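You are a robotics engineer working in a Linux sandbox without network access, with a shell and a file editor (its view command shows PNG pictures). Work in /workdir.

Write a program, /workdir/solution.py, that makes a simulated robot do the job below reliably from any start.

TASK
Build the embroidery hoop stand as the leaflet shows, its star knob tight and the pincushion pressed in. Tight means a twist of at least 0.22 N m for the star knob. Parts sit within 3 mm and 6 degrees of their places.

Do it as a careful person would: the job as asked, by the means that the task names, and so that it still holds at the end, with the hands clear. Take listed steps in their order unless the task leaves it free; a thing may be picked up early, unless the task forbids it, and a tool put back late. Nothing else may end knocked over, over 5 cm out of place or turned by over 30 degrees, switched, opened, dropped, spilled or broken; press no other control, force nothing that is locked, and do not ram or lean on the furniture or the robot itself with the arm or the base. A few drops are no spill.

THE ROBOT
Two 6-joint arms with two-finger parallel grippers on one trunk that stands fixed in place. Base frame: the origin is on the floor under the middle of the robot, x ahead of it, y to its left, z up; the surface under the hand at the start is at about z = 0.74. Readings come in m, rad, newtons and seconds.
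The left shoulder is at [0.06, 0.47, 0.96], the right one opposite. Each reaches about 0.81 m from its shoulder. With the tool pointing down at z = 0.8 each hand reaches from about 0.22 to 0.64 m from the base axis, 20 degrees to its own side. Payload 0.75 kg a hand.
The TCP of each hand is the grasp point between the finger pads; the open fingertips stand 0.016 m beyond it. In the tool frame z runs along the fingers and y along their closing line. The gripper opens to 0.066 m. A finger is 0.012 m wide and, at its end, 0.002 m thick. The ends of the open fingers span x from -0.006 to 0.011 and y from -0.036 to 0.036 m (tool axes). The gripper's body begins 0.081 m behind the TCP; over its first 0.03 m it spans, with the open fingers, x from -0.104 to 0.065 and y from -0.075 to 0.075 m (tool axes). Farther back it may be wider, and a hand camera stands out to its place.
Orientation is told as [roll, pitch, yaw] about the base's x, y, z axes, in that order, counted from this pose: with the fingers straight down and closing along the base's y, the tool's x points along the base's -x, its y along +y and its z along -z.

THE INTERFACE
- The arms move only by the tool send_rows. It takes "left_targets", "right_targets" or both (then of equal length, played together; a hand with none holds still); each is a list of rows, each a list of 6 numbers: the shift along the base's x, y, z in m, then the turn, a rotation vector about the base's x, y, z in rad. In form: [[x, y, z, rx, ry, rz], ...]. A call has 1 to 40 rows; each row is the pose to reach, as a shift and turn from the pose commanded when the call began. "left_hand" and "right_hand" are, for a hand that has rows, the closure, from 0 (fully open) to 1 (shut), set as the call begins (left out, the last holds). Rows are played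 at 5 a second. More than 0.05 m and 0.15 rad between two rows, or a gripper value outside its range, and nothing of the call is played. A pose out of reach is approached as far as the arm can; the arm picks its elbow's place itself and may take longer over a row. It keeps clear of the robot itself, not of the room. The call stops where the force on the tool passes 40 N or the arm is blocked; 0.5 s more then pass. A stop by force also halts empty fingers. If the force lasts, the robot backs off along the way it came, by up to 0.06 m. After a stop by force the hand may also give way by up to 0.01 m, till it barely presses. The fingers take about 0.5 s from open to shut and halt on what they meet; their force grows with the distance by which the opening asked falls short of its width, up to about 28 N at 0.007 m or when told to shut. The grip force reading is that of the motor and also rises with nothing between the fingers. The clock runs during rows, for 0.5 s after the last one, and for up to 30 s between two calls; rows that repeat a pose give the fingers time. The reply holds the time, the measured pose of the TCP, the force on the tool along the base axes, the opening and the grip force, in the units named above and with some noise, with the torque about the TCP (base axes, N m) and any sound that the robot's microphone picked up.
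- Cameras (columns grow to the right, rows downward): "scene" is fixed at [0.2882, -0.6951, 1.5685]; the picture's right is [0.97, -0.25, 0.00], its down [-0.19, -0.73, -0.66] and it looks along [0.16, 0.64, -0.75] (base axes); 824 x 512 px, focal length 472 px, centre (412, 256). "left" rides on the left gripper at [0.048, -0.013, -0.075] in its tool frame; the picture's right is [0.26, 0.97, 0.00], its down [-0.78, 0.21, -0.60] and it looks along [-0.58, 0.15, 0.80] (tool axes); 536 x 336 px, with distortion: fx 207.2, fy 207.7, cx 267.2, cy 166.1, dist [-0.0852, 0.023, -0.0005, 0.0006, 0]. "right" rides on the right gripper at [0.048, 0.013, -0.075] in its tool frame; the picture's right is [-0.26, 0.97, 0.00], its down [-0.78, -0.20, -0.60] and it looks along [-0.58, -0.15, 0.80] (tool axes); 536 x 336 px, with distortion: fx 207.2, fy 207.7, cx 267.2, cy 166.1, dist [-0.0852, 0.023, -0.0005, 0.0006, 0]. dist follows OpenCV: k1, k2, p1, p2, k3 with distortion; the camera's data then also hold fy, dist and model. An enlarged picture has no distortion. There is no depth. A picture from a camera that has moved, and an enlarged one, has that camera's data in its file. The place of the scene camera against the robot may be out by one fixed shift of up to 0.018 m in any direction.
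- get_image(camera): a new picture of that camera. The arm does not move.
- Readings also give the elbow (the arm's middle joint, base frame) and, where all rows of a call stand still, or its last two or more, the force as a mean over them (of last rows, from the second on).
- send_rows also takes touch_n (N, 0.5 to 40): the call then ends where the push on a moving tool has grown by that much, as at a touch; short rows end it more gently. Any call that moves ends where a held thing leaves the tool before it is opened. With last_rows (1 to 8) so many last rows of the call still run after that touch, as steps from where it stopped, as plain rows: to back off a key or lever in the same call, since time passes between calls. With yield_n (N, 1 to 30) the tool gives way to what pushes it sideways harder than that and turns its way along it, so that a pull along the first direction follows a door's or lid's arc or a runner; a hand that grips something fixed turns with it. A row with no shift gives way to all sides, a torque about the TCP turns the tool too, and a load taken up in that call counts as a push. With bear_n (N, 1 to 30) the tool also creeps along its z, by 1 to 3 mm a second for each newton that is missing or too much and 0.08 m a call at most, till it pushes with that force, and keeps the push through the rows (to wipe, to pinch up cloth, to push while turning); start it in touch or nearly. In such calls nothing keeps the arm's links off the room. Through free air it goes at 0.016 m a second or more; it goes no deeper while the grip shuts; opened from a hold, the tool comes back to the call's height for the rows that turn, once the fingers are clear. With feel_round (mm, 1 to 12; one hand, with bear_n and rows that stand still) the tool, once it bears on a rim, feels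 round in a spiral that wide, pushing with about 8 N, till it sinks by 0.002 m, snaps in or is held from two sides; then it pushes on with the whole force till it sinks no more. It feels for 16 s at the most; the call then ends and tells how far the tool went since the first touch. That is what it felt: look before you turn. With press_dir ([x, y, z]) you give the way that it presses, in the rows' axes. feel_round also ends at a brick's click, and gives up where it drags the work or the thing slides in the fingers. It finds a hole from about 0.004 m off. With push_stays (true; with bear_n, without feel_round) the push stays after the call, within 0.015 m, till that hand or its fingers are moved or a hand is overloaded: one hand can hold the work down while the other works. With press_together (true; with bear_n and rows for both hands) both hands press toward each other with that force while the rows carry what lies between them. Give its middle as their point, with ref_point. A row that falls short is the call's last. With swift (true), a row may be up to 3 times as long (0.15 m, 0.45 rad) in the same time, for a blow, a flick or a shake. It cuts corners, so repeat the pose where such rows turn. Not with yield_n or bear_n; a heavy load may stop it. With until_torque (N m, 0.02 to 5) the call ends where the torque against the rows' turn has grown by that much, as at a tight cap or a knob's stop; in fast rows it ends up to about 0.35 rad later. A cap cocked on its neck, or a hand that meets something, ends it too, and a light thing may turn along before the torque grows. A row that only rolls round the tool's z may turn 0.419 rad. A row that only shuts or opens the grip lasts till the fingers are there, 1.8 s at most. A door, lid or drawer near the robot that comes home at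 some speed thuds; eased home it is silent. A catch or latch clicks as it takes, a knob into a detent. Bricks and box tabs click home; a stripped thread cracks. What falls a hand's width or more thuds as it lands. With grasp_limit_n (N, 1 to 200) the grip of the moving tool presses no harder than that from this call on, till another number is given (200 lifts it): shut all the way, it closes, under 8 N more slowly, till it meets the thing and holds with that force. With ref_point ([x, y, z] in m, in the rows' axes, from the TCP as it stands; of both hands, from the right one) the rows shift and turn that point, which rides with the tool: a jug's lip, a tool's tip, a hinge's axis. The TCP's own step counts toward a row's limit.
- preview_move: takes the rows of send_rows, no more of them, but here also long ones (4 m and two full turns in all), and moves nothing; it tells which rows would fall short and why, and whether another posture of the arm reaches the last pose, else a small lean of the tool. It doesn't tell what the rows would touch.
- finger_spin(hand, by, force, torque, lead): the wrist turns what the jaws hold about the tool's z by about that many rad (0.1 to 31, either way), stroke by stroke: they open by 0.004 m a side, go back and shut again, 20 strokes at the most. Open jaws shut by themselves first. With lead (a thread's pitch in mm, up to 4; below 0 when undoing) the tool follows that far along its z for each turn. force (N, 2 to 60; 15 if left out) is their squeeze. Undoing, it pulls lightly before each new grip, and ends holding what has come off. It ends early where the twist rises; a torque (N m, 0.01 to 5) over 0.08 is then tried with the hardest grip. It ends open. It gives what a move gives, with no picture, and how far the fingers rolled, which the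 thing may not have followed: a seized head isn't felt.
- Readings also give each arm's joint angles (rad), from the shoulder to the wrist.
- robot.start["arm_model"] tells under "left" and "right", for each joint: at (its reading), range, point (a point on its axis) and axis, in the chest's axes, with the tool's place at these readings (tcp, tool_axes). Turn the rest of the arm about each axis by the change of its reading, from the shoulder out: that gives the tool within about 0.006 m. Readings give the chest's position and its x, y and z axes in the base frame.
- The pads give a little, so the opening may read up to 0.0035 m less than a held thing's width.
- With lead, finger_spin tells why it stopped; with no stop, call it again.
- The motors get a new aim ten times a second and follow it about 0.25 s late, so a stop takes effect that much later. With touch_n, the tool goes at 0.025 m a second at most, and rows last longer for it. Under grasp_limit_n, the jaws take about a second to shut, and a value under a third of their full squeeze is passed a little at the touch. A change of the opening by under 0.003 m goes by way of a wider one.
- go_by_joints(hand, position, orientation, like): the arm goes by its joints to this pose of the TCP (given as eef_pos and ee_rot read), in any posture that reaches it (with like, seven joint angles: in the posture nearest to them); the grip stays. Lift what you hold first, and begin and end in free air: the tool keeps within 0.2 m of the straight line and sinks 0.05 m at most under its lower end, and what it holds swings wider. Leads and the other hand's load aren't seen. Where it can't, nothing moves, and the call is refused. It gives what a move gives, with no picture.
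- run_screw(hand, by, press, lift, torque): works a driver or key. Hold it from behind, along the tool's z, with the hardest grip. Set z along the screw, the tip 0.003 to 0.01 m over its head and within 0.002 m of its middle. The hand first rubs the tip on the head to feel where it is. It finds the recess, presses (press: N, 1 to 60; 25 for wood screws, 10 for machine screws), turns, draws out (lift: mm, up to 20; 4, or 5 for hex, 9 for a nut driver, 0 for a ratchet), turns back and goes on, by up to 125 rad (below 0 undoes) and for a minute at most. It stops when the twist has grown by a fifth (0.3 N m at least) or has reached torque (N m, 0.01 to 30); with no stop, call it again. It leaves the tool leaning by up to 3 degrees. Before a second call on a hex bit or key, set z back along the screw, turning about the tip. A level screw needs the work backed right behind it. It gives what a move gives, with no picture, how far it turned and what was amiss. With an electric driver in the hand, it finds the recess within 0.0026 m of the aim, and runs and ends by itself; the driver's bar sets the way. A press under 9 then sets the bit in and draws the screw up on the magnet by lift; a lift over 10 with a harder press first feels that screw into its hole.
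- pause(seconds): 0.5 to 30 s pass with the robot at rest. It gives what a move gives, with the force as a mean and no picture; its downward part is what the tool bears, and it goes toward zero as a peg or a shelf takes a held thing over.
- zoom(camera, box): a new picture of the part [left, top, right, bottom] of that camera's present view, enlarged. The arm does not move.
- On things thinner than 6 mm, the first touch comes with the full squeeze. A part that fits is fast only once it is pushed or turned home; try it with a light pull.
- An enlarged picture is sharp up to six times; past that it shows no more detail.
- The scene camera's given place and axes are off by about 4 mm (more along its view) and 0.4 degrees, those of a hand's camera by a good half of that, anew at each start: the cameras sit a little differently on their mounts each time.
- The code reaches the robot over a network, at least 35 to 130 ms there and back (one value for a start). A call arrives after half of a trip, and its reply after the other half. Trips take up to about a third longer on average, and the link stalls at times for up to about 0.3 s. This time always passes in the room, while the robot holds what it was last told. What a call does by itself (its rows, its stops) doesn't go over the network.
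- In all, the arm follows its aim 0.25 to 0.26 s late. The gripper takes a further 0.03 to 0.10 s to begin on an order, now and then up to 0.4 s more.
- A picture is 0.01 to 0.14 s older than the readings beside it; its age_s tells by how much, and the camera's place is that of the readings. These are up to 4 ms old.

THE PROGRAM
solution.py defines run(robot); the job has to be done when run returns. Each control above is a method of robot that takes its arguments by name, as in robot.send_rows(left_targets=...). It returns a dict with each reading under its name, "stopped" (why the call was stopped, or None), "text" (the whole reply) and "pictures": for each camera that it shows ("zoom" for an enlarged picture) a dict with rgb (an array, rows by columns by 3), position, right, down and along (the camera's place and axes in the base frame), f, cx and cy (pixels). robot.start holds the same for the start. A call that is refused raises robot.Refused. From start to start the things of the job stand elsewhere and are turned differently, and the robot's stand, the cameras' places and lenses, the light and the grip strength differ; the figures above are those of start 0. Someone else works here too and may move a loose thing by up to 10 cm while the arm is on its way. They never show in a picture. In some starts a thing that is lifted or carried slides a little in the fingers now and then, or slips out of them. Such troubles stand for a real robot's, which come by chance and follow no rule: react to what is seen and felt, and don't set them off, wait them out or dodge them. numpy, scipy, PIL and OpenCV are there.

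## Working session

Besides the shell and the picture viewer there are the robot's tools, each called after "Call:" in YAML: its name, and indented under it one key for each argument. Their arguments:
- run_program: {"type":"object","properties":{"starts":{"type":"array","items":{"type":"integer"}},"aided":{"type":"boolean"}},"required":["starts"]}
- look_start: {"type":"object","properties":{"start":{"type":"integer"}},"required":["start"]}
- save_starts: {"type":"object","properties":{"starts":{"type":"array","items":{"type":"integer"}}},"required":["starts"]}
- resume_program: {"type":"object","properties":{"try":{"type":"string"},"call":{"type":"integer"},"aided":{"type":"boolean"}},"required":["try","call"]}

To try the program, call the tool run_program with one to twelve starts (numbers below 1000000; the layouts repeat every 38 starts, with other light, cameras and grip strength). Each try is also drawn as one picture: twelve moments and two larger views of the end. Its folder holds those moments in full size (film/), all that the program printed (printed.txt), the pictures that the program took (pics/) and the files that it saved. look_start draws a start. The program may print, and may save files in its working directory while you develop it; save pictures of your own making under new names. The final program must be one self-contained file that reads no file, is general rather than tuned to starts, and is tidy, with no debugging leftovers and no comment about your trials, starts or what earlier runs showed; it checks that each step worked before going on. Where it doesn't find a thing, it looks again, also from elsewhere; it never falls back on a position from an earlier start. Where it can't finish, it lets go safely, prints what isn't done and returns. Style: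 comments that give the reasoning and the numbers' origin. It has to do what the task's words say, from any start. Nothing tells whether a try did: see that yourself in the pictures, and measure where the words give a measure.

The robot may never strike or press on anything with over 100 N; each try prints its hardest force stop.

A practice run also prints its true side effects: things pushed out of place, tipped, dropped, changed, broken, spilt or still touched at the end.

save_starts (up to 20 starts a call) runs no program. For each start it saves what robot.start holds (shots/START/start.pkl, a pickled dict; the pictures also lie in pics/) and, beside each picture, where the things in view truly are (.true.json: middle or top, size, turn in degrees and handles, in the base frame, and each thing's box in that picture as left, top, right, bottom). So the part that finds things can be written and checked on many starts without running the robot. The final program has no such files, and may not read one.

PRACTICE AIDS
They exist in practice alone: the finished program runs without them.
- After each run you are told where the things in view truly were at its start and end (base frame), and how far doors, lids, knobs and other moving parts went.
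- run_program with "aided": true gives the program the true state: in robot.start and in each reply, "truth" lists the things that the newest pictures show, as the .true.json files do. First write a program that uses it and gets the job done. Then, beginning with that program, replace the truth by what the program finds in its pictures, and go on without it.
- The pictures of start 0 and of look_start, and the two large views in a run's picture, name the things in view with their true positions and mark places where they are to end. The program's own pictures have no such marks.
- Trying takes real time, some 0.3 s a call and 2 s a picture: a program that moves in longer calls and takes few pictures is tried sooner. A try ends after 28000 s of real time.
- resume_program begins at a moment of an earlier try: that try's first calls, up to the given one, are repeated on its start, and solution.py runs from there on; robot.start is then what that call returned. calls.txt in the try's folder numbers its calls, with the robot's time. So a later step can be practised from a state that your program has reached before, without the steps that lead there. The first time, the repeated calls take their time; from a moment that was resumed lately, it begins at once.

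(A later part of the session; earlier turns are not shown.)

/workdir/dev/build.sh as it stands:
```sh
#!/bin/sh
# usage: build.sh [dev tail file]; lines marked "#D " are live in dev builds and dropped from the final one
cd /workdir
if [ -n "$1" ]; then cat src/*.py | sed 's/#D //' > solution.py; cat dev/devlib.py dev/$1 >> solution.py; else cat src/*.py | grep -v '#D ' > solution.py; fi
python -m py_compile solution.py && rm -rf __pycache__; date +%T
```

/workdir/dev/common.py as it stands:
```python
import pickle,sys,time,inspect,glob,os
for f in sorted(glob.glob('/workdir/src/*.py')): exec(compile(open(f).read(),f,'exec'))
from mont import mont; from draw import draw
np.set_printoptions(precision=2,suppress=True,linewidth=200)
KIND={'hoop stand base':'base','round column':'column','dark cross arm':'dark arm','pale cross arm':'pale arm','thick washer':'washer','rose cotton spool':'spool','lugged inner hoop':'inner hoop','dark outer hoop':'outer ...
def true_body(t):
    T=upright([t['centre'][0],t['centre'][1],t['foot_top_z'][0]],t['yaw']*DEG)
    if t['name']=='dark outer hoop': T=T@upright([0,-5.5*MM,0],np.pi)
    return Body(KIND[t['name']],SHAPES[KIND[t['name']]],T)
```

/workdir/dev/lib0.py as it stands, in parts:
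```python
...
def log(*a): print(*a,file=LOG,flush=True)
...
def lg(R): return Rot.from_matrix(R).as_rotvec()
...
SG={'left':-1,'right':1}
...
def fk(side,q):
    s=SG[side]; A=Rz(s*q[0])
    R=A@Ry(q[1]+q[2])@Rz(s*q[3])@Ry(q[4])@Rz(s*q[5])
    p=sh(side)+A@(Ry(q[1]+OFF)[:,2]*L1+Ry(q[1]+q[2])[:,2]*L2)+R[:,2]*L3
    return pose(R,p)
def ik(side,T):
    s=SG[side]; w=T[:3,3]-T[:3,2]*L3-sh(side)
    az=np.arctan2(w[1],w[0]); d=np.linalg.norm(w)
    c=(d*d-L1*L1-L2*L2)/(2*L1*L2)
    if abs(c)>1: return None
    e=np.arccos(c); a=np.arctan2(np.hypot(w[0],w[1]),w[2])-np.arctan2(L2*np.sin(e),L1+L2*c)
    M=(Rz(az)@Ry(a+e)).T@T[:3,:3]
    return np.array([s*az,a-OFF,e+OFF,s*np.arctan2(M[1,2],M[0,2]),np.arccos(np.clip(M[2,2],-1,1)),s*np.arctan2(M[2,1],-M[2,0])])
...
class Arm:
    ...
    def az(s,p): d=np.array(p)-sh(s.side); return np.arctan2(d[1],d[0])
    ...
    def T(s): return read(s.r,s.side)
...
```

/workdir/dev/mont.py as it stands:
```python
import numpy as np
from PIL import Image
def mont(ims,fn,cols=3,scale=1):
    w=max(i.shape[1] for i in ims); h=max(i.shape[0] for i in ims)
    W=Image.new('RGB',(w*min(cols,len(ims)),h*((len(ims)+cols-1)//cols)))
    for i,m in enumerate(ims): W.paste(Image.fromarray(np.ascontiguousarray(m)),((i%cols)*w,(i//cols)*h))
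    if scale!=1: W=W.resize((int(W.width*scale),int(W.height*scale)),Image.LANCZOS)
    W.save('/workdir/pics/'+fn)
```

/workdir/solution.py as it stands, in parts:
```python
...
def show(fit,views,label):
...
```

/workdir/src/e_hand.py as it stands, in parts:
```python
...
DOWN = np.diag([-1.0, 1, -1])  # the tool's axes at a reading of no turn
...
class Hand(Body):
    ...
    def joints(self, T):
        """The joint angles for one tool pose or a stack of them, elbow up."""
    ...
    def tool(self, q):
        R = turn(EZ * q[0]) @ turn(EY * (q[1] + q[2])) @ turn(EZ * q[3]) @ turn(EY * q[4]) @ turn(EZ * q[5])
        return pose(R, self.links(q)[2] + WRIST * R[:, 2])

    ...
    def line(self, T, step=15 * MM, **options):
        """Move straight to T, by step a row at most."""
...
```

Call:
run_program:
  starts: [18]
  aided: true

```text
start 18: the program ran to its end; ended at 340 s after 324 calls; force stops 0; side effects: hs arm low is still touched; picture: runs/013_start18/film.png
truly, at the start (base frame, m): hoop stand base middle [0.484, -0.008, 0.785], turned 3.0 degrees; round column middle [0.316, -0.084, 0.758], turned -60.0 degrees; dark cross arm middle [0.402, 0.231, 0.763], turned -90.0 degrees; pale cross arm middle [0.339, 0.23, 0.763], turned -90.0 degrees; thick washer middle [0.35, -0.205, 0.759], turned -171.0 degrees; rose cotton spool middle [0.343, -0.307, 0.776], turned -36.0 degrees; lugged inner hoop middle [0.562, 0.217, 0.764], turned 91.0 degrees; dark outer hoop middle [0.539, -0.269, 0.763], turned -140.0 degrees; hoop leg middle [0.42, -0.175, 0.791], turned -90.0 degrees; hoop leg middle [0.42, -0.235, 0.791], turned -90.0 degrees; hoop leg middle [0.42, -0.295, 0.791], turned -90.0 degrees; hoop leg middle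 [0.42, -0.355, 0.791], turned -90.0 degrees; star knob middle [0.318, 0.001, 0.751], turned 41.0 degrees; pincushion middle [0.535, -0.265, 0.768], turned -90.0 degrees; hoop parts board middle [0.467, 0.231, 0.748], turned -90.0 degrees; leg parts board middle [0.48, -0.265, 0.755], turned -90.0 degrees
truly, at the end (base frame, m): hoop stand base middle [0.483, -0.011, 0.785], turned 2.0 degrees; round column middle [0.448, -0.013, 0.782], turned 16.0 degrees; dark cross arm middle [0.447, -0.01, 0.819], turned -178.0 degrees; pale cross arm middle [0.339, 0.23, 0.763], turned -90.0 degrees; thick washer middle [0.351, -0.205, 0.759], turned -171.0 degrees; rose cotton spool middle [0.564, 0.034, 0.784], turned 46.0 degrees; lugged inner hoop middle [0.562, 0.217, 0.764], turned 91.0 degrees; dark outer hoop middle [0.539, -0.269, 0.763], turned -140.0 degrees; hoop leg middle [0.421, -0.175, 0.791], turned -90.0 degrees; hoop leg middle [0.421, -0.235, 0.791], turned -90.0 degrees; hoop leg middle [0.421, -0.295, 0.791], turned -90.0 degrees; hoop leg middle [0.421, -0.355, 0.791], turned -90.0 degrees; star knob middle [0.318, 0.001, 0.751], turned 41.0 degrees; pincushion middle [0.566, -0.046, 0.776], turned -130.0 degrees; leg parts board middle [0.481, -0.265, 0.755], turned -90.0 degrees; hoop parts board middle [0.467, 0.231, 0.748], turned -90.0 degrees
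```

```bash
cd /workdir; cat runs/013_start18/log.txt
```

```text
mount [0. 0. 0. 0. 0. 0.] [0. 0.]
survey [  0.73 237.62] [ 2.94 -4.5  -3.33  2.89 -2.23 -4.87] [15.61 18.81 23.88  2.72  3.7   3.02]
survey [  0.75 320.69] [-0.84  3.72  0.68 -0.65 -1.46  0.29] [8.23 7.73 2.93 1.4  1.46 0.55]
survey [  0.77 220.81] [2.11 2.13 0.11 0.07 0.54 0.28] [2.41 2.53 1.7  0.57 0.59 0.55]
survey [  0.78 240.13] [ 0.55  3.53 -0.45 -0.74  0.09 -0.32] [2.58 1.83 1.85 0.44 0.49 0.37]
survey [  0.72 357.05] [ 2.28 -1.04 -0.05 -0.09  0.07  0.07] [2.18 2.03 1.64 0.46 0.43 0.37]
survey [  0.72 291.08] [ 1.59  0.   -0.8   0.18  0.29 -0.14] [1.88 2.04 1.54 0.53 0.49 0.37]
survey [  0.74 342.  ] [ 0.73  1.46  0.95 -0.33  0.07 -0.07] [1.51 1.76 2.   0.42 0.45 0.37]
survey [  0.72 329.29] [ 0.18 -0.47  0.05  0.13  0.1   0.05] [1.42 1.51 1.26 0.42 0.41 0.38]
mount [0. 0. 0. 0. 0. 0.] [0. 0.]
survey [  0.68 188.21] [-1.73  2.68  6.41  0.23 -0.97 -3.08] [15.65 18.81 23.92  2.73  3.69  3.02]
survey [  0.71 250.65] [-3.69 -3.6   0.14  0.33  0.21 -0.2 ] [8.22 7.73 2.97 1.4  1.47 0.55]
survey [  0.73 204.46] [-0.97 -0.52  0.    0.76  0.22  0.13] [2.43 2.52 1.75 0.58 0.58 0.55]
survey [  0.69 153.68] [ 0.97 -2.44  0.02  0.81  0.09 -0.05] [2.54 1.78 1.82 0.44 0.5  0.37]
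survey [  0.67 278.  ] [ 3.09  0.99  0.03  0.03  0.49 -0.04] [2.14 2.   1.64 0.45 0.43 0.37]
survey [  0.72 301.32] [ 0.59 -1.22 -0.56  0.17  0.31  0.08] [1.84 2.03 1.53 0.52 0.5  0.37]
survey [  0.7  207.19] [-1.06 -0.69  1.61  0.21 -0.39 -0.06] [1.51 1.76 2.09 0.42 0.46 0.37]
survey [  0.67 309.64] [-0.53 -0.3   0.41  0.1  -0.25  0.04] [1.43 1.51 1.27 0.42 0.41 0.38]
== column 0.6875886313518232 right tilt 19.999999999999993 [ 1.11  0.97  1.21 -0.31  1.18  2.31] [ 0.94  1.08  0.9  -0.26  0.88  0.76] 0.11411786079406738 16:49:55
v1   glance column [  0.8  116.26] drift [ 0.19 -0.48 -1.18  0.1   0.08  0.  ] tilt 0.2
v2   glance column [  0.81 114.53] drift [ 0.19 -0.5  -0.74  0.16  0.05  0.01] tilt 0.3
   at grip [-0.41 -4.5  -1.61 -0.4   0.37 -0.1 ]
   at grip [ 0.45  1.67  0.21 -0.03 -0.21  0.34]
   at grip [-0.75 -1.83 -1.29  0.01 -0.06 -0.11]
   at grip [ 0.55  0.17  0.1  -0.03 -0.2  -0.24]
   gripped 39.1 of 40.6 33.5
   spot 1.8060461264370367 [0.09 0.22 0.1 ]
v3   watch column off [ 0.31 -1.43 75.75 -0.7   0.92  0.  ] sup [0.69 0.72 0.56 0.63 0.74 0.76 0.69 0.74]
   lower 74.0 [-1.8  -1.95 68.24 -0.73  0.56 -0.  ] F [9.9, 13.3, -2.1] w 39.1 t 101.8
   lower 50.5 [ 0.5  -1.25 48.01 -0.25 -0.1   0.  ] F [3.5, 2.6, 3.0] w 39.1 t 103.8
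   lower 53.5 [-0.73 -0.7  53.3  -0.16  0.12  0.  ] F [0.4, -0.1, -5.9] w 39.1 t 105.0
   lower 50.5 [-0.2  -0.38 50.23  0.12 -0.31 -0.  ] F [3.8, 4.9, 1.9] w 39.1 t 106.0
v4   watch column off [-0.02 -0.24 49.98 -0.01 -0.3  -0.  ] sup [0.71 0.77 0.65 0.7  0.76 0.73 0.74 0.7 ]
   lower 44.0 [-0.01  0.75 46.1   0.11 -0.25  0.  ] F [-5.2, -7.0, 2.5] w 39.1 t 107.8
v5   watch column off [-0.2   0.61 45.84  0.06 -0.26  0.  ] sup [0.74 0.77 0.67 0.71 0.76 0.73 0.7  0.68]
   lower -2.0 [ 1.06 -0.73  1.74  0.15  0.01  0.  ] F [-3.3, -3.7, 8.0] w 39.1 t 112.1
v6   watch column off [ 0.75 -0.79  0.79  0.11 -0.15  0.  ] sup [0.72 0.68 0.62 0.62 0.69 0.68 0.64 0.62]
v7   watch column off [ 0.68 -1.1   0.66 -0.37 -0.21  0.  ] sup [0.75 0.76 0.58 0.57 0.67 0.7  0.63 0.58]
== spool 5.147425754496801 right tilt 40.00000000000001 [ 0.95  0.58  2.11 -1.09  0.81  2.5 ] [ 0.78  1.31  0.56  0.07  0.58 -0.1 ] 0.06254863739013672 16:51:49
v8   glance spool [  0.64 132.12] drift [ 1.1  -1.45 -2.19  0.69  0.69 -0.03] tilt 0.9
v9   glance spool [  0.63 108.65] drift [ 1.03 -1.49 -1.32  1.28  1.22 -0.03] tilt 1.4
   at grip [-1.55 -3.17 -0.7  -0.48  0.09 -0.31]
   at grip [-0.34 -0.09  0.33  0.07  0.13  0.12]
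   gripped 25.0 of 25.0 33.1
   spot 1.7513345555499436 [-0.04  0.24  0.1 ]
v10   watch spool off [-2.38 -1.17 30.45 -1.26  1.44 -0.  ] sup [0.55 0.46 0.29 0.46 0.75 0.78 0.71 0.68]
   lower 36.0 [-1.7  -0.9  30.1  -0.23  0.37 -0.  ] F [16.7, 16.2, -2.8] w 25.0 t 150.1
   lower 34.5 [-1.26 -1.41 30.59 -0.45  0.25 -0.  ] F [-3.6, -3.1, -4.0] w 24.6 t 151.3
   lower 31.5 [ 0.5  -0.58 30.38  0.02  0.02  0.  ] F [-10.0, -9.1, 4.9] w 24.6 t 152.2
   lower 34.5 [-1.14 -1.38 30.67 -0.63  0.38 -0.  ] F [-1.8, -2.6, -3.7] w 24.6 t 153.4
   lower 31.5 [-0.78 -0.98 30.22 -0.41  0.11 -0.  ] F [11.6, 12.4, -2.0] w 24.6 t 154.4
   lower 34.5 [ 1.02 -1.11 34.94 -0.29  0.07  0.  ] F [-6.4, -5.2, -3.1] w 24.6 t 155.6
   lower 31.5 [ 1.02 -2.04 31.35 -0.32 -0.08 -0.  ] F [-10.1, -10.2, 3.4] w 24.6 t 156.8
   lower 34.5 [-0.81  0.21 32.37  0.13  0.36 -0.  ] F [13.4, 13.5, -3.7] w 24.6 t 158.0
   lower 31.5 [-0.42 -1.21 30.64 -0.28  0.17 -0.  ] F [4.0, 3.6, 2.3] w 24.6 t 159.0
   lower 34.5 [-0.82 -0.91 30.63 -0.28  0.17  0.  ] F [2.0, 1.1, -5.3] w 24.6 t 160.1
   lower 31.5 [-0.54  0.22 31.58 -0.03  0.04 -0.  ] F [-10.8, -10.4, 0.4] w 24.6 t 161.1
v11   watch spool off [ 0.07  0.01 30.86  0.2   0.57  0.  ] sup [0.58 0.49 0.39 0.42 0.75 0.77 0.71 0.67]
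   lower 25.0 [-0.59 -0.64 21.   -0.18  0.36  0.  ] F [1.2, 0.6, 4.8] w 24.6 t 162.9
v12   watch spool off [-0.69 -0.68 20.09 -0.37  0.27 -0.  ] sup [0.54 0.49 0.4  0.45 0.74 0.75 0.71 0.73]
   lower -2.0 [-0.04 -0.33  1.41 -0.06  0.13 -0.  ] F [-14.1, -14.8, 10.6] w 24.6 t 165.8
v13   watch spool off [ 0.14 -1.25  0.93 -0.67 -0.28 -0.  ] sup [0.58 0.5  0.4  0.49 0.76 0.68 0.79 0.74]
v14   watch spool off [ 0.22  0.08  1.52  3.   -1.9   0.  ] sup [0.59 0.63 0.29 0.43 0.75 0.77 0.82 0.73]
== pincushion 1.8984249597179388 right tilt 29.99999999999999 [ 0.21  0.96  1.28  0.67  0.9  -1.79] [ 0.68  1.2   0.77  0.12  0.66 -0.23] 0.06153512001037598 16:54:13
v15   glance pincushion [ 0.72 51.47] drift [-0.07  0.21 -2.15 -0.04  0.07  0.  ] tilt 0.0
v16   glance pincushion [ 0.72 55.85] drift [-0.28  0.05 -2.4  -0.09  0.05  0.01] tilt 0.1
   at grip [-2.96  0.27 -2.42 -0.11  0.39  0.03]
   at grip [-3.77 -0.36 -2.12 -0.51  0.43  0.52]
   at grip [-2.87  0.02 -2.21 -0.39  0.43  0.29]
   at grip [-2.66  0.09 -2.21 -0.22  0.43  0.18]
   gripped 38.4 of 40.0 32.8
   spot 2.563891091703166 [-0.04  0.31  0.12]
v17   watch pincushion off [-10.24   3.31  17.74   2.57   2.85  -0.  ] sup [0.67 0.6  0.48 0.51 0.74 0.76 0.76 0.66]
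   lower 16.0 [-3.83  0.32 12.53 -0.26  0.18 -0.  ] F [-5.9, -6.8, 3.0] w 38.4 t 193.9
   lower 14.5 [-3.02  0.59 12.5  -0.39  0.58 -0.  ] F [-13.9, -9.7, 3.5] w 38.4 t 195.1
   lower 11.5 [-1.73  0.58 12.36 -0.16  0.22  0.  ] F [1.6, 2.4, 8.0] w 38.4 t 196.2
   lower 14.5 [-0.94  1.38 11.83  0.29 -0.13  0.  ] F [14.0, 13.4, -2.9] w 38.4 t 197.2
   lower 11.5 [-0.38  2.02 11.02  0.12 -0.07 -0.  ] F [-11.2, -7.7, 5.2] w 38.4 t 198.2
   lower 14.5 [-1.42  1.3  12.37 -0.2   0.16 -0.  ] F [14.2, 13.3, -4.1] w 38.4 t 199.6
   lower 11.5 [-1.45  1.21 12.49 -0.17  0.01  0.  ] F [9.9, 9.7, -2.4] w 38.4 t 200.6
   lower 14.5 [-1.6   1.09 12.57 -0.23  0.12 -0.  ] F [10.5, 9.2, -3.3] w 38.4 t 201.6
   lower 11.5 [-1.24  0.93 12.61  0.13  0.04  0.  ] F [-3.4, -1.1, 4.4] w 38.4 t 202.5
   lower 14.5 [ 2.75 -4.04 14.48 -0.45  0.01  0.  ] F [-5.3, -3.8, -1.5] w 38.4 t 203.6
   lower 11.5 [ 3.62 -2.14 12.76  0.3  -0.22 -0.  ] F [1.4, 0.1, 8.7] w 38.4 t 204.8
v18   watch pincushion off [ 3.6  -3.75 12.33 -1.05 -0.44 -0.  ] sup [0.66 0.66 0.53 0.58 0.73 0.62 0.72 0.57]
   lower 14.5 [ 1.6  -2.67 12.93 -0.3  -0.13  0.  ] F [15.2, 10.9, -2.1] w 38.4 t 206.4
   lower 11.5 [ 1.71 -1.57 12.94 -0.07 -0.11 -0.  ] F [-11.5, -10.2, 7.9] w 38.4 t 207.6
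   lower 14.5 [ 0.56 -1.76 12.92 -0.06  0.2  -0.  ] F [5.9, 3.7, -2.1] w 38.4 t 208.6
   lower 11.5 [ 1.06 -1.13 13.03 -0.18 -0.26  0.  ] F [-6.3, -5.2, 8.9] w 38.4 t 209.6
   lower 14.5 [-3.05  1.59 12.97 -0.28  0.38 -0.  ] F [-6.5, -4.7, -2.9] w 38.4 t 210.6
   lower 11.5 [-1.73  3.36 12.69  0.64 -0.2   0.  ] F [5.6, 7.0, 9.4] w 38.5 t 211.8
   lower 14.5 [-1.75 -0.89  8.8  -0.15  0.26 -0.  ] F [-12.1, -8.9, 3.0] w 38.5 t 213.0
   lower 11.5 [-1.33 -0.91  5.57 -0.51  0.64 -0.  ] F [-12.5, -8.3, 3.9] w 38.5 t 214.1
   lower 14.5 [-1.93 -1.87  5.87 -0.61  0.4  -0.  ] F [13.4, 11.7, -6.2] w 38.5 t 215.5
   lower 11.5 [-1.16 -1.85  7.09 -0.33  0.5  -0.  ] F [0.3, 1.2, -3.9] w 38.5 t 216.9
v19   watch pincushion off [ 0.67 -2.28  6.62 -1.28  0.26 -0.  ] sup [0.54 0.68 0.43 0.58 0.64 0.33 0.54 0.24]
   lower 14.5 [ 0.14 -1.99 10.27 -0.45  0.27 -0.  ] F [14.5, 12.8, -4.8] w 38.5 t 218.8
   lower 11.5 [-0.66 -0.71  9.29 -0.05  0.33 -0.  ] F [15.5, 11.0, -4.8] w 38.5 t 219.8
   lower 14.5 [-0.64 -1.81 10.58 -0.26  0.24 -0.  ] F [17.6, 12.8, -5.5] w 38.5 t 220.9
   lower 11.5 [-0.2  -0.95 11.51 -0.12 -0.05 -0.  ] F [-1.8, -1.9, 0.6] w 38.5 t 221.9
   lower 14.5 [-1.66 -1.04 12.25 -0.38  0.46 -0.  ] F [-1.1, -1.8, -5.1] w 38.5 t 223.1
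   lower 11.5 [ 0.35  0.09 12.03 -0.06 -0.16  0.  ] F [1.3, 1.2, 5.3] w 38.5 t 224.1
v20   watch pincushion off [ 0.79 -0.03 11.63  0.05 -0.3   0.  ] sup [0.58 0.68 0.47 0.56 0.64 0.34 0.65 0.26]
   lower 14.5 [ 1.03  0.47 15.14 -0.16 -0.04  0.  ] F [-0.7, -1.8, -3.9] w 38.5 t 225.6
   lower 11.5 [ 1.08  0.87 13.58  0.13 -0.32  0.  ] F [3.3, 4.4, 0.9] w 38.5 t 226.8
   lower 11.5 [-0.32 -1.68  6.61 -0.18  0.4  -0.  ] F [2.1, 1.0, 3.4] w 38.5 t 227.7
   lower 14.5 [-1.02 -2.51  8.76 -0.51  0.53 -0.  ] F [12.5, 8.3, -6.9] w 38.5 t 229.1
   lower 11.5 [-0.44 -1.43  9.3  -0.28  0.18 -0.  ] F [15.2, 11.2, -5.1] w 38.5 t 230.3
   lower 14.5 [-1.25 -1.35  9.28 -0.32  0.41 -0.  ] F [6.2, 4.6, -6.9] w 38.5 t 231.5
   lower 11.5 [-1.06 -1.35  9.68 -0.32  0.41 -0.  ] F [3.9, 1.3, -5.1] w 38.5 t 232.5
   lower 14.5 [-0.63 -1.39 10.31 -0.15  0.16 -0.  ] F [15.8, 11.1, -6.8] w 38.5 t 233.7
   lower 11.5 [ 0.46 -0.3  11.24  0.07 -0.01  0.  ] F [-8.0, -8.7, -0.3] w 38.5 t 234.6
v21   watch pincushion off [ 1.05 -0.92 10.54  0.04 -0.14  0.  ] sup [0.56 0.68 0.44 0.54 0.65 0.4  0.66 0.22]
   lower 14.5 [-0.58  1.1  13.67 -0.14 -0.14  0.  ] F [2.9, 1.9, -5.4] w 38.5 t 236.3
   lower 11.5 [ 0.47  0.85 12.79  0.03 -0.2   0.  ] F [-2.1, 0.5, 4.7] w 38.5 t 237.3
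   lower 14.5 [-0.51 -2.03 11.61 -0.4   0.37 -0.  ] F [7.0, 6.7, -4.8] w 38.5 t 238.3
   lower 11.5 [ 0.69 -0.4  11.4   0.17 -0.2   0.  ] F [4.6, 3.9, 1.1] w 38.5 t 239.2
   lower 14.5 [-1.38  1.61 12.77 -0.14 -0.14  0.  ] F [0.6, -0.5, -5.3] w 38.5 t 240.4
   lower 11.5 [-0.26  2.86 13.02  0.21 -0.35  0.  ] F [-11.5, -6.9, 4.2] w 38.5 t 241.4
   lower 14.5 [-0.62 -2.55 12.03 -0.22  0.41 -0.  ] F [4.3, 5.6, -4.2] w 38.5 t 242.6
   lower 11.5 [-1.02  0.27 12.05 -0.2  -0.03  0.  ] F [-14.7, -13.2, 4.6] w 38.5 t 243.6
   lower 14.5 [ 0.73 -2.12 14.36  0.06  0.31 -0.  ] F [7.1, 6.0, -5.3] w 38.7 t 244.6
   lower 11.5 [ 0.47 -0.64 11.08  0.    0.04 -0.  ] F [-7.8, -5.9, 2.8] w 38.7 t 245.7
v22   watch pincushion off [ 0.3   1.63 10.83  1.13 -0.07 -0.  ] sup [0.6  0.66 0.47 0.55 0.65 0.6  0.67 0.55]
   lower 14.5 [-1.24  0.91 14.83 -0.14  0.34 -0.  ] F [-1.7, -2.0, -4.6] w 38.7 t 247.4
   lower 11.5 [-0.69  0.26 12.06  0.03  0.09 -0.  ] F [-2.8, -2.0, 4.6] w 38.7 t 248.6
   lower 14.5 [ 1.34 -2.55 13.87  0.07  0.05 -0.  ] F [2.6, 3.0, -6.3] w 38.7 t 249.6
   lower 11.5 [-0.36  1.75 13.09  0.24 -0.19  0.  ] F [-4.4, -4.8, 3.5] w 38.7 t 250.8
   lower 14.5 [ 0.4  -2.68 13.42 -0.5   0.05  0.  ] F [0.1, 0.5, -6.0] w 38.7 t 251.8
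   lower 11.5 [ 0.88 -1.01 13.16 -0.09 -0.07  0.  ] F [-12.6, -9.8, 5.4] w 38.7 t 252.9
   lower 14.5 [-0.15 -0.81 13.04 -0.1   0.2  -0.  ] F [-1.3, -1.1, -4.8] w 38.7 t 253.9
   lower 11.5 [-0.43  0.63  8.13 -0.25  0.19 -0.  ] F [-6.8, -6.7, 4.1] w 38.7 t 254.9
v23   watch pincushion off [-0.29  0.34  7.56 -0.59 -0.1   0.  ] sup [0.56 0.68 0.43 0.6  0.64 0.6  0.67 0.57]
   lower 5.0 [ 0.16  1.04  4.27  0.15  0.17 -0.  ] F [2.4, 5.0, 4.7] w 38.7 t 256.6
v24   watch pincushion off [ 0.55  0.38  3.65 -0.43 -0.28  0.  ] sup [0.51 0.69 0.43 0.62 0.64 0.57 0.68 0.59]
   lower -2.0 [ 1.13  1.43  3.99  0.57 -0.03  0.  ] F [-4.6, -2.0, 10.5] w 38.7 t 258.2
v25   watch pincushion off [ 1.22  0.98  3.16  0.04 -0.4   0.  ] sup [0.54 0.68 0.39 0.59 0.64 0.57 0.69 0.57]
v26   watch pincushion off [-0.14  0.37  1.99 -0.94  0.57 -0.  ] sup [0.6  0.62 0.46 0.68 0.66 0.79 0.83 0.71]
== dark arm 1.3166984562545148 left tilt 19.999999999999993 [-0.79  0.93  1.29  0.26  1.18  0.65] [-1.03  1.12  0.76  0.34  1.11  1.95] 0.029941082000732422 16:59:21
v27   glance dark arm [  0.84 125.22] drift [ 0.06  0.01 -0.74 -0.03  0.01 -0.  ] tilt 0.2
v28   glance dark arm [  0.86 134.05] drift [ 0.03  0.05 -0.72 -0.07 -0.04 -0.  ] tilt 0.2
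   at grip [-1.44  1.69 -1.2   0.06  0.19  0.06]
   at grip [ 1.43 -1.2   0.73  0.11 -0.14 -0.32]
   at grip [-1.47 -0.03 -1.42 -0.05  0.13 -0.01]
   at grip [ 0.35 -0.29  0.73  0.09 -0.14 -0.1 ]
   gripped 30.9 of 32.0 33.1
   spot 1.7159844947357215 [-0.   -0.24  0.1 ]
v29   watch dark arm off [-2.6   3.73 44.11 -1.07  0.35 -1.15] sup [0.76 0.76 0.76 0.78 0.75 0.73 0.75 0.73]
   lower 38.0 [-2.6  -0.04 36.02  0.18  0.28 -0.12] F [-9.0, 15.6, -0.5] w 30.9 t 294.4
   lower 14.5 [-0.59  1.89 13.41  0.47  0.02 -0.01] F [-3.3, 4.0, 4.0] w 30.9 t 296.8
   lower 17.5 [ 0.34 -0.22 17.25 -0.03  0.17 -0.14] F [5.6, -9.2, -4.6] w 30.9 t 297.9
   lower 14.5 [ 0.17  0.69 12.77  0.1   0.03 -0.32] F [3.8, -4.8, 2.6] w 30.9 t 298.9
   lower 17.5 [ 1.9  -0.7  19.23 -0.07 -0.07  0.09] F [2.4, -1.8, -4.9] w 30.9 t 300.1
   lower 14.5 [ 1.2  -0.33 18.54 -0.18 -0.08  0.15] F [6.3, -9.6, -1.6] w 30.9 t 301.3
   lower 14.5 [-0.03 -0.26 12.72 -0.2  -0.06  0.1 ] F [2.9, -2.9, 3.7] w 30.9 t 302.5
v30   watch dark arm off [-1.3  -0.04 12.22 -0.34 -0.04  0.08] sup [0.77 0.74 0.77 0.74 0.75 0.7  0.73 0.67]
   lower 17.5 [-0.24  1.04 13.91  0.54  0.1  -0.06] F [-9.5, 13.0, -0.1] w 30.9 t 304.2
   lower 14.5 [-0.72 -0.07 13.35  0.14  0.28 -0.08] F [9.6, -16.0, -2.7] w 30.9 t 305.1
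   lower 17.5 [-0.58  0.85 14.14  0.26  0.18 -0.05] F [10.2, -16.8, -3.4] w 30.9 t 306.3
   lower 14.5 [-0.58  1.08 14.05  0.25  0.19  0.01] F [9.8, -15.4, -2.4] w 30.9 t 307.3
   lower 17.5 [ 1.73 -1.55 19.86 -0.45 -0.43  0.16] F [9.2, -16.1, -3.3] w 30.9 t 308.5
   lower 14.5 [-0.35  0.98 12.89 -0.05 -0.01 -0.08] F [0.1, -0.6, 3.9] w 30.9 t 309.7
   lower 17.5 [-0.44  1.39 15.34  0.26  0.07  0.24] F [-10.1, 16.1, -0.1] w 30.9 t 310.9
   lower 14.5 [ 0.04  0.43 12.82  0.25  0.07  0.24] F [-10.0, 15.7, -0.2] w 30.9 t 311.8
v31   watch dark arm off [-1.07  1.1  12.55  0.18  0.1   0.17] sup [0.73 0.73 0.72 0.73 0.77 0.7  0.76 0.64]
   lower 17.5 [ 1.32 -2.55 21.17 -0.68 -0.32 -0.18] F [10.7, -17.9, -2.7] w 30.9 t 313.5
   lower 14.5 [ 0.62  0.89 14.87 -0.06 -0.12  0.18] F [0.7, -1.6, 1.9] w 30.9 t 314.9
   lower 17.5 [-0.87  0.9  15.76  0.18  0.3  -0.04] F [-0.8, 2.9, -1.7] w 30.9 t 315.9
   lower 14.5 [-0.55 -1.59 14.16 -0.29 -0.04 -0.06] F [-2.4, 4.7, 1.2] w 30.9 t 316.9
   lower 17.5 [-0.78  0.12 17.89  0.44 -0.02 -0.24] F [3.0, -6.7, -4.2] w 30.9 t 318.1
   lower 14.5 [-0.58  0.46 12.53 -0.   -0.22  0.12] F [6.3, -10.0, 1.1] w 30.8 t 319.2
   lower 17.5 [-0.33  0.87 18.04  0.3   0.19  0.19] F [-1.2, -0.6, -5.0] w 30.8 t 320.4
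   lower 14.5 [ 0.72  0.08 17.16 -0.05 -0.13  0.15] F [-1.0, 1.1, 1.3] w 30.8 t 321.6
v32   watch dark arm off [-0.63  1.04 17.48  0.24 -1.55  0.44] sup [0.76 0.71 0.76 0.73 0.74 0.74 0.73 0.74]
   lower 14.5 [-0.61  0.44 13.41  0.31  0.21 -0.4 ] F [-10.5, 14.8, -0.7] w 30.8 t 323.3
   lower 17.5 [ 0.2  -0.29 16.32  0.14  0.18 -0.2 ] F [-0.1, 0.7, -5.5] w 30.8 t 324.5
   lower 14.5 [ 0.41 -1.16 17.01 -0.13  0.04 -0.11] F [7.7, -12.6, -0.9] w 30.8 t 325.5
   lower 14.5 [ 0.64 -0.59 15.69 -0.06 -0.07 -0.17] F [10.1, -16.0, -1.9] w 30.8 t 326.5
   lower 17.5 [-0.88  2.   14.63  0.4   0.22  0.03] F [4.5, -6.4, -3.6] w 30.8 t 327.5
   lower 14.5 [ 0.21 -0.34 13.3   0.02  0.06  0.14] F [-9.0, 16.3, -0.2] w 30.8 t 328.5
v33   watch dark arm off [-1.07  0.3  12.79 -0.15  0.02  0.08] sup [0.76 0.72 0.76 0.74 0.75 0.7  0.75 0.63]
   lower 17.5 [-0.27  0.16 13.02  0.24  0.26 -0.17] F [-2.0, 3.9, -1.3] w 30.8 t 330.2
   lower 14.5 [-0.12  0.61 14.05  0.25  0.09 -0.18] F [11.5, -17.7, -3.5] w 30.8 t 331.2
   lower 17.5 [-0.68  0.22 19.47 -0.14 -0.08  0.17] F [7.4, -11.3, -3.6] w 30.8 t 332.4
   lower 14.5 [-0.08 -1.36 18.25 -0.44 -0.22 -0.12] F [-3.0, 4.3, 0.5] w 30.8 t 333.6
   lower 14.5 [-0.11 -0.58 14.54 -0.07 -0.06 -0.12] F [-7.5, 10.6, 0.7] w 30.8 t 334.9
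v34   watch dark arm off [-1.51  1.1  12.8   0.04  0.05 -0.  ] sup [0.75 0.72 0.75 0.72 0.71 0.71 0.72 0.68]
   lower 17.5 [-0.27  0.09 13.07  0.03  0.15  0.09] F [-0.9, -0.9, 0.2] w 30.8 t 336.6
   lower 14.5 [-0.03  0.89 13.36  0.1   0.05 -0.08] F [11.5, -18.0, -2.3] w 30.8 t 337.5
   lower 17.5 [-0.02  0.9  18.83  0.14  0.1   0.27] F [-1.5, 3.4, -4.6] w 30.8 t 338.7
   lower 14.5 [-0.01  0.34 13.24  0.17 -0.06 -0.18] F [-2.1, 4.4, 2.1] w 30.8 t 339.9
v35   watch dark arm off [-1.25  1.44 12.67  0.17 -0.01 -0.19] sup [0.73 0.72 0.73 0.74 0.76 0.72 0.76 0.68]
TROUBLE the dark arm does not go on
```

```bash
cd /workdir
cat > dev/e5.py <<'EOF'
def run(robot):
    A=[Arm(robot,'right'),Arm(robot,'left')]; out=[]; rng=np.random.default_rng(int(robot.start['left_eef_pos'][0]*1e4))
    def both(seqs):
        kw={}
        for a,Ts in zip(A,seqs):
            kw[a.side+'_targets']=[list(T[:3,3]-a.cmd[:3,3])+list(lg(T[:3,:3]@a.cmd[:3,:3].T)) for T in Ts]; a.cmd=Ts[-1].copy()
        r=robot.send_rows(**kw)
        if r['stopped']: log('STOP',r['stopped'])
        for a in A: a.r=r
    sag=np.array([0,22,13,0,1,0])*1e-3; top=np.array([16,30,28,14,14,16])*1e-3
    for a in A:
        p=np.array([.46,.14,.95])*[1,-SG[a.side],1]; T=tool(p,a.az(p),.2); a.q0=ik(a.side,T)
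        a.r=robot.go_by_joints(hand=a.side,position=list(p),orientation=list(Rot.from_matrix(T[:3,:3]@DOWN).as_euler('xyz'))); a.cmd=T
    A[0].r=A[1].r
    for i in range(150):
        mode=(0,0,1,2,0)[i%5]; seqs=[]; rec=[]
        for a in A:
            q=ik(a.side,a.T); u=np.sign(a.q0-q+rng.normal(size=6)*.01)*top*rng.uniform(*[(.4,1.1),(.35,1),(.1,.8)][mode],6)
            seqs.append([fk(a.side,q-sag+u)]*(1,2,12)[mode]+[fk(a.side,q-sag)]); rec.append(dict(side=a.side,mode=mode,q=q,u=u,qj=joints(a.r,a.side)))
        both(seqs)
        for a,x in zip(A,rec): x['q1']=ik(a.side,a.T); x['qj1']=joints(a.r,a.side); out.append(x)
    pickle.dump(out,open('d.pkl','wb'))
EOF
cat dev/lib0.py dev/e5.py > solution.py
```

```text
(no output)
```

Call:
run_program:
  starts: [18]
  aided: true

```text
start 18: the program ran to its end; ended at 225 s after 152 calls; force stops 0; side effects: none; picture: runs/014_start18/film.png
truly, at the start (base frame, m): hoop stand base middle [0.484, -0.008, 0.785], turned 3.0 degrees; round column middle [0.316, -0.084, 0.758], turned -60.0 degrees; dark cross arm middle [0.402, 0.231, 0.763], turned -90.0 degrees; pale cross arm middle [0.339, 0.23, 0.763], turned -90.0 degrees; thick washer middle [0.35, -0.205, 0.759], turned -171.0 degrees; rose cotton spool middle [0.343, -0.307, 0.776], turned -36.0 degrees; lugged inner hoop middle [0.562, 0.217, 0.764], turned 91.0 degrees; dark outer hoop middle [0.539, -0.269, 0.763], turned -140.0 degrees; hoop leg middle [0.42, -0.175, 0.791], turned -90.0 degrees; hoop leg middle [0.42, -0.235, 0.791], turned -90.0 degrees; hoop leg middle [0.42, -0.295, 0.791], turned -90.0 degrees; hoop leg middle [0.42, -0.355, 0.791], turned -90.0 degrees; star knob middle [0.318, 0.001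, 0.751], turned 41.0 degrees; pincushion middle [0.535, -0.265, 0.768], turned -90.0 degrees; hoop parts board middle [0.467, 0.231, 0.748], turned -90.0 degrees; leg parts board middle [0.48, -0.265, 0.755], turned -90.0 degrees
truly, at the end (base frame, m): hoop stand base middle [0.484, -0.008, 0.785], turned 3.0 degrees; round column middle [0.316, -0.084, 0.758], turned -60.0 degrees; dark cross arm middle [0.402, 0.231, 0.763], turned -90.0 degrees; pale cross arm middle [0.339, 0.23, 0.763], turned -90.0 degrees; thick washer middle [0.35, -0.205, 0.759], turned -171.0 degrees; rose cotton spool middle [0.343, -0.307, 0.776], turned -36.0 degrees; lugged inner hoop middle [0.562, 0.217, 0.764], turned 91.0 degrees; dark outer hoop middle [0.539, -0.269, 0.763], turned -140.0 degrees; hoop leg middle [0.42, -0.175, 0.791], turned -90.0 degrees; hoop leg middle [0.42, -0.235, 0.791], turned -90.0 degrees; hoop leg middle [0.42, -0.295, 0.791], turned -90.0 degrees; hoop leg middle [0.42, -0.355, 0.791], turned -90.0 degrees; star knob middle [0.318, 0.001, 0.751], turned 41.0 degrees; pincushion middle [0.535, -0.265, 0.768], turned -90.0 degrees; hoop parts board middle [0.467, 0.231, 0.748], turned -90.0 degrees; leg parts board middle [0.48, -0.265, 0.755], turned -90.0 degrees
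```

```bash
cd /workdir/dev && cat > t.py <<'EOF'
from common import *
def scat(S,w=480,h=240,title=''):
    m=np.full((h,w,3),255,'uint8'); k=230/max(abs(np.concatenate([s[0] for s in S]))); f=lambda x,y:(int(w/2+x*k),int(h/2-y*9))
    for g in range(-30,31,5): c=(220 if g else 120,)*3; cv2.line(m,f(g,-30),f(g,30),c); cv2.line(m,f(-40,g),f(40,g),c)
    for (x,y),c in zip(S,[(0,0,255),(255,0,0),(0,150,0)]):
        for a,b in zip(x,y): cv2.circle(m,f(a,b),2,c,-1)
    cv2.putText(m,title,(5,14),0,.45,(0,0,0),1,cv2.LINE_AA); return m
ims=[]
for side in ('left','right'):
    d=[x for x in pickle.load(open('../runs/014_start18/d.pkl','rb')) if x['side']==side]
    for j in range(6): ims.append(scat([([x['u'][j]*1e3 for x in d if x['mode']==k],[(x['q1']-x['q']+x['qj1']-x['qj'])[j]*500 for x in d if x['mode']==k]) for k in range(3)],title=f'{side} q{j+1}'))
mont(ims,'a.png',3)
EOF
python t.py
```

```text
(no output)
```

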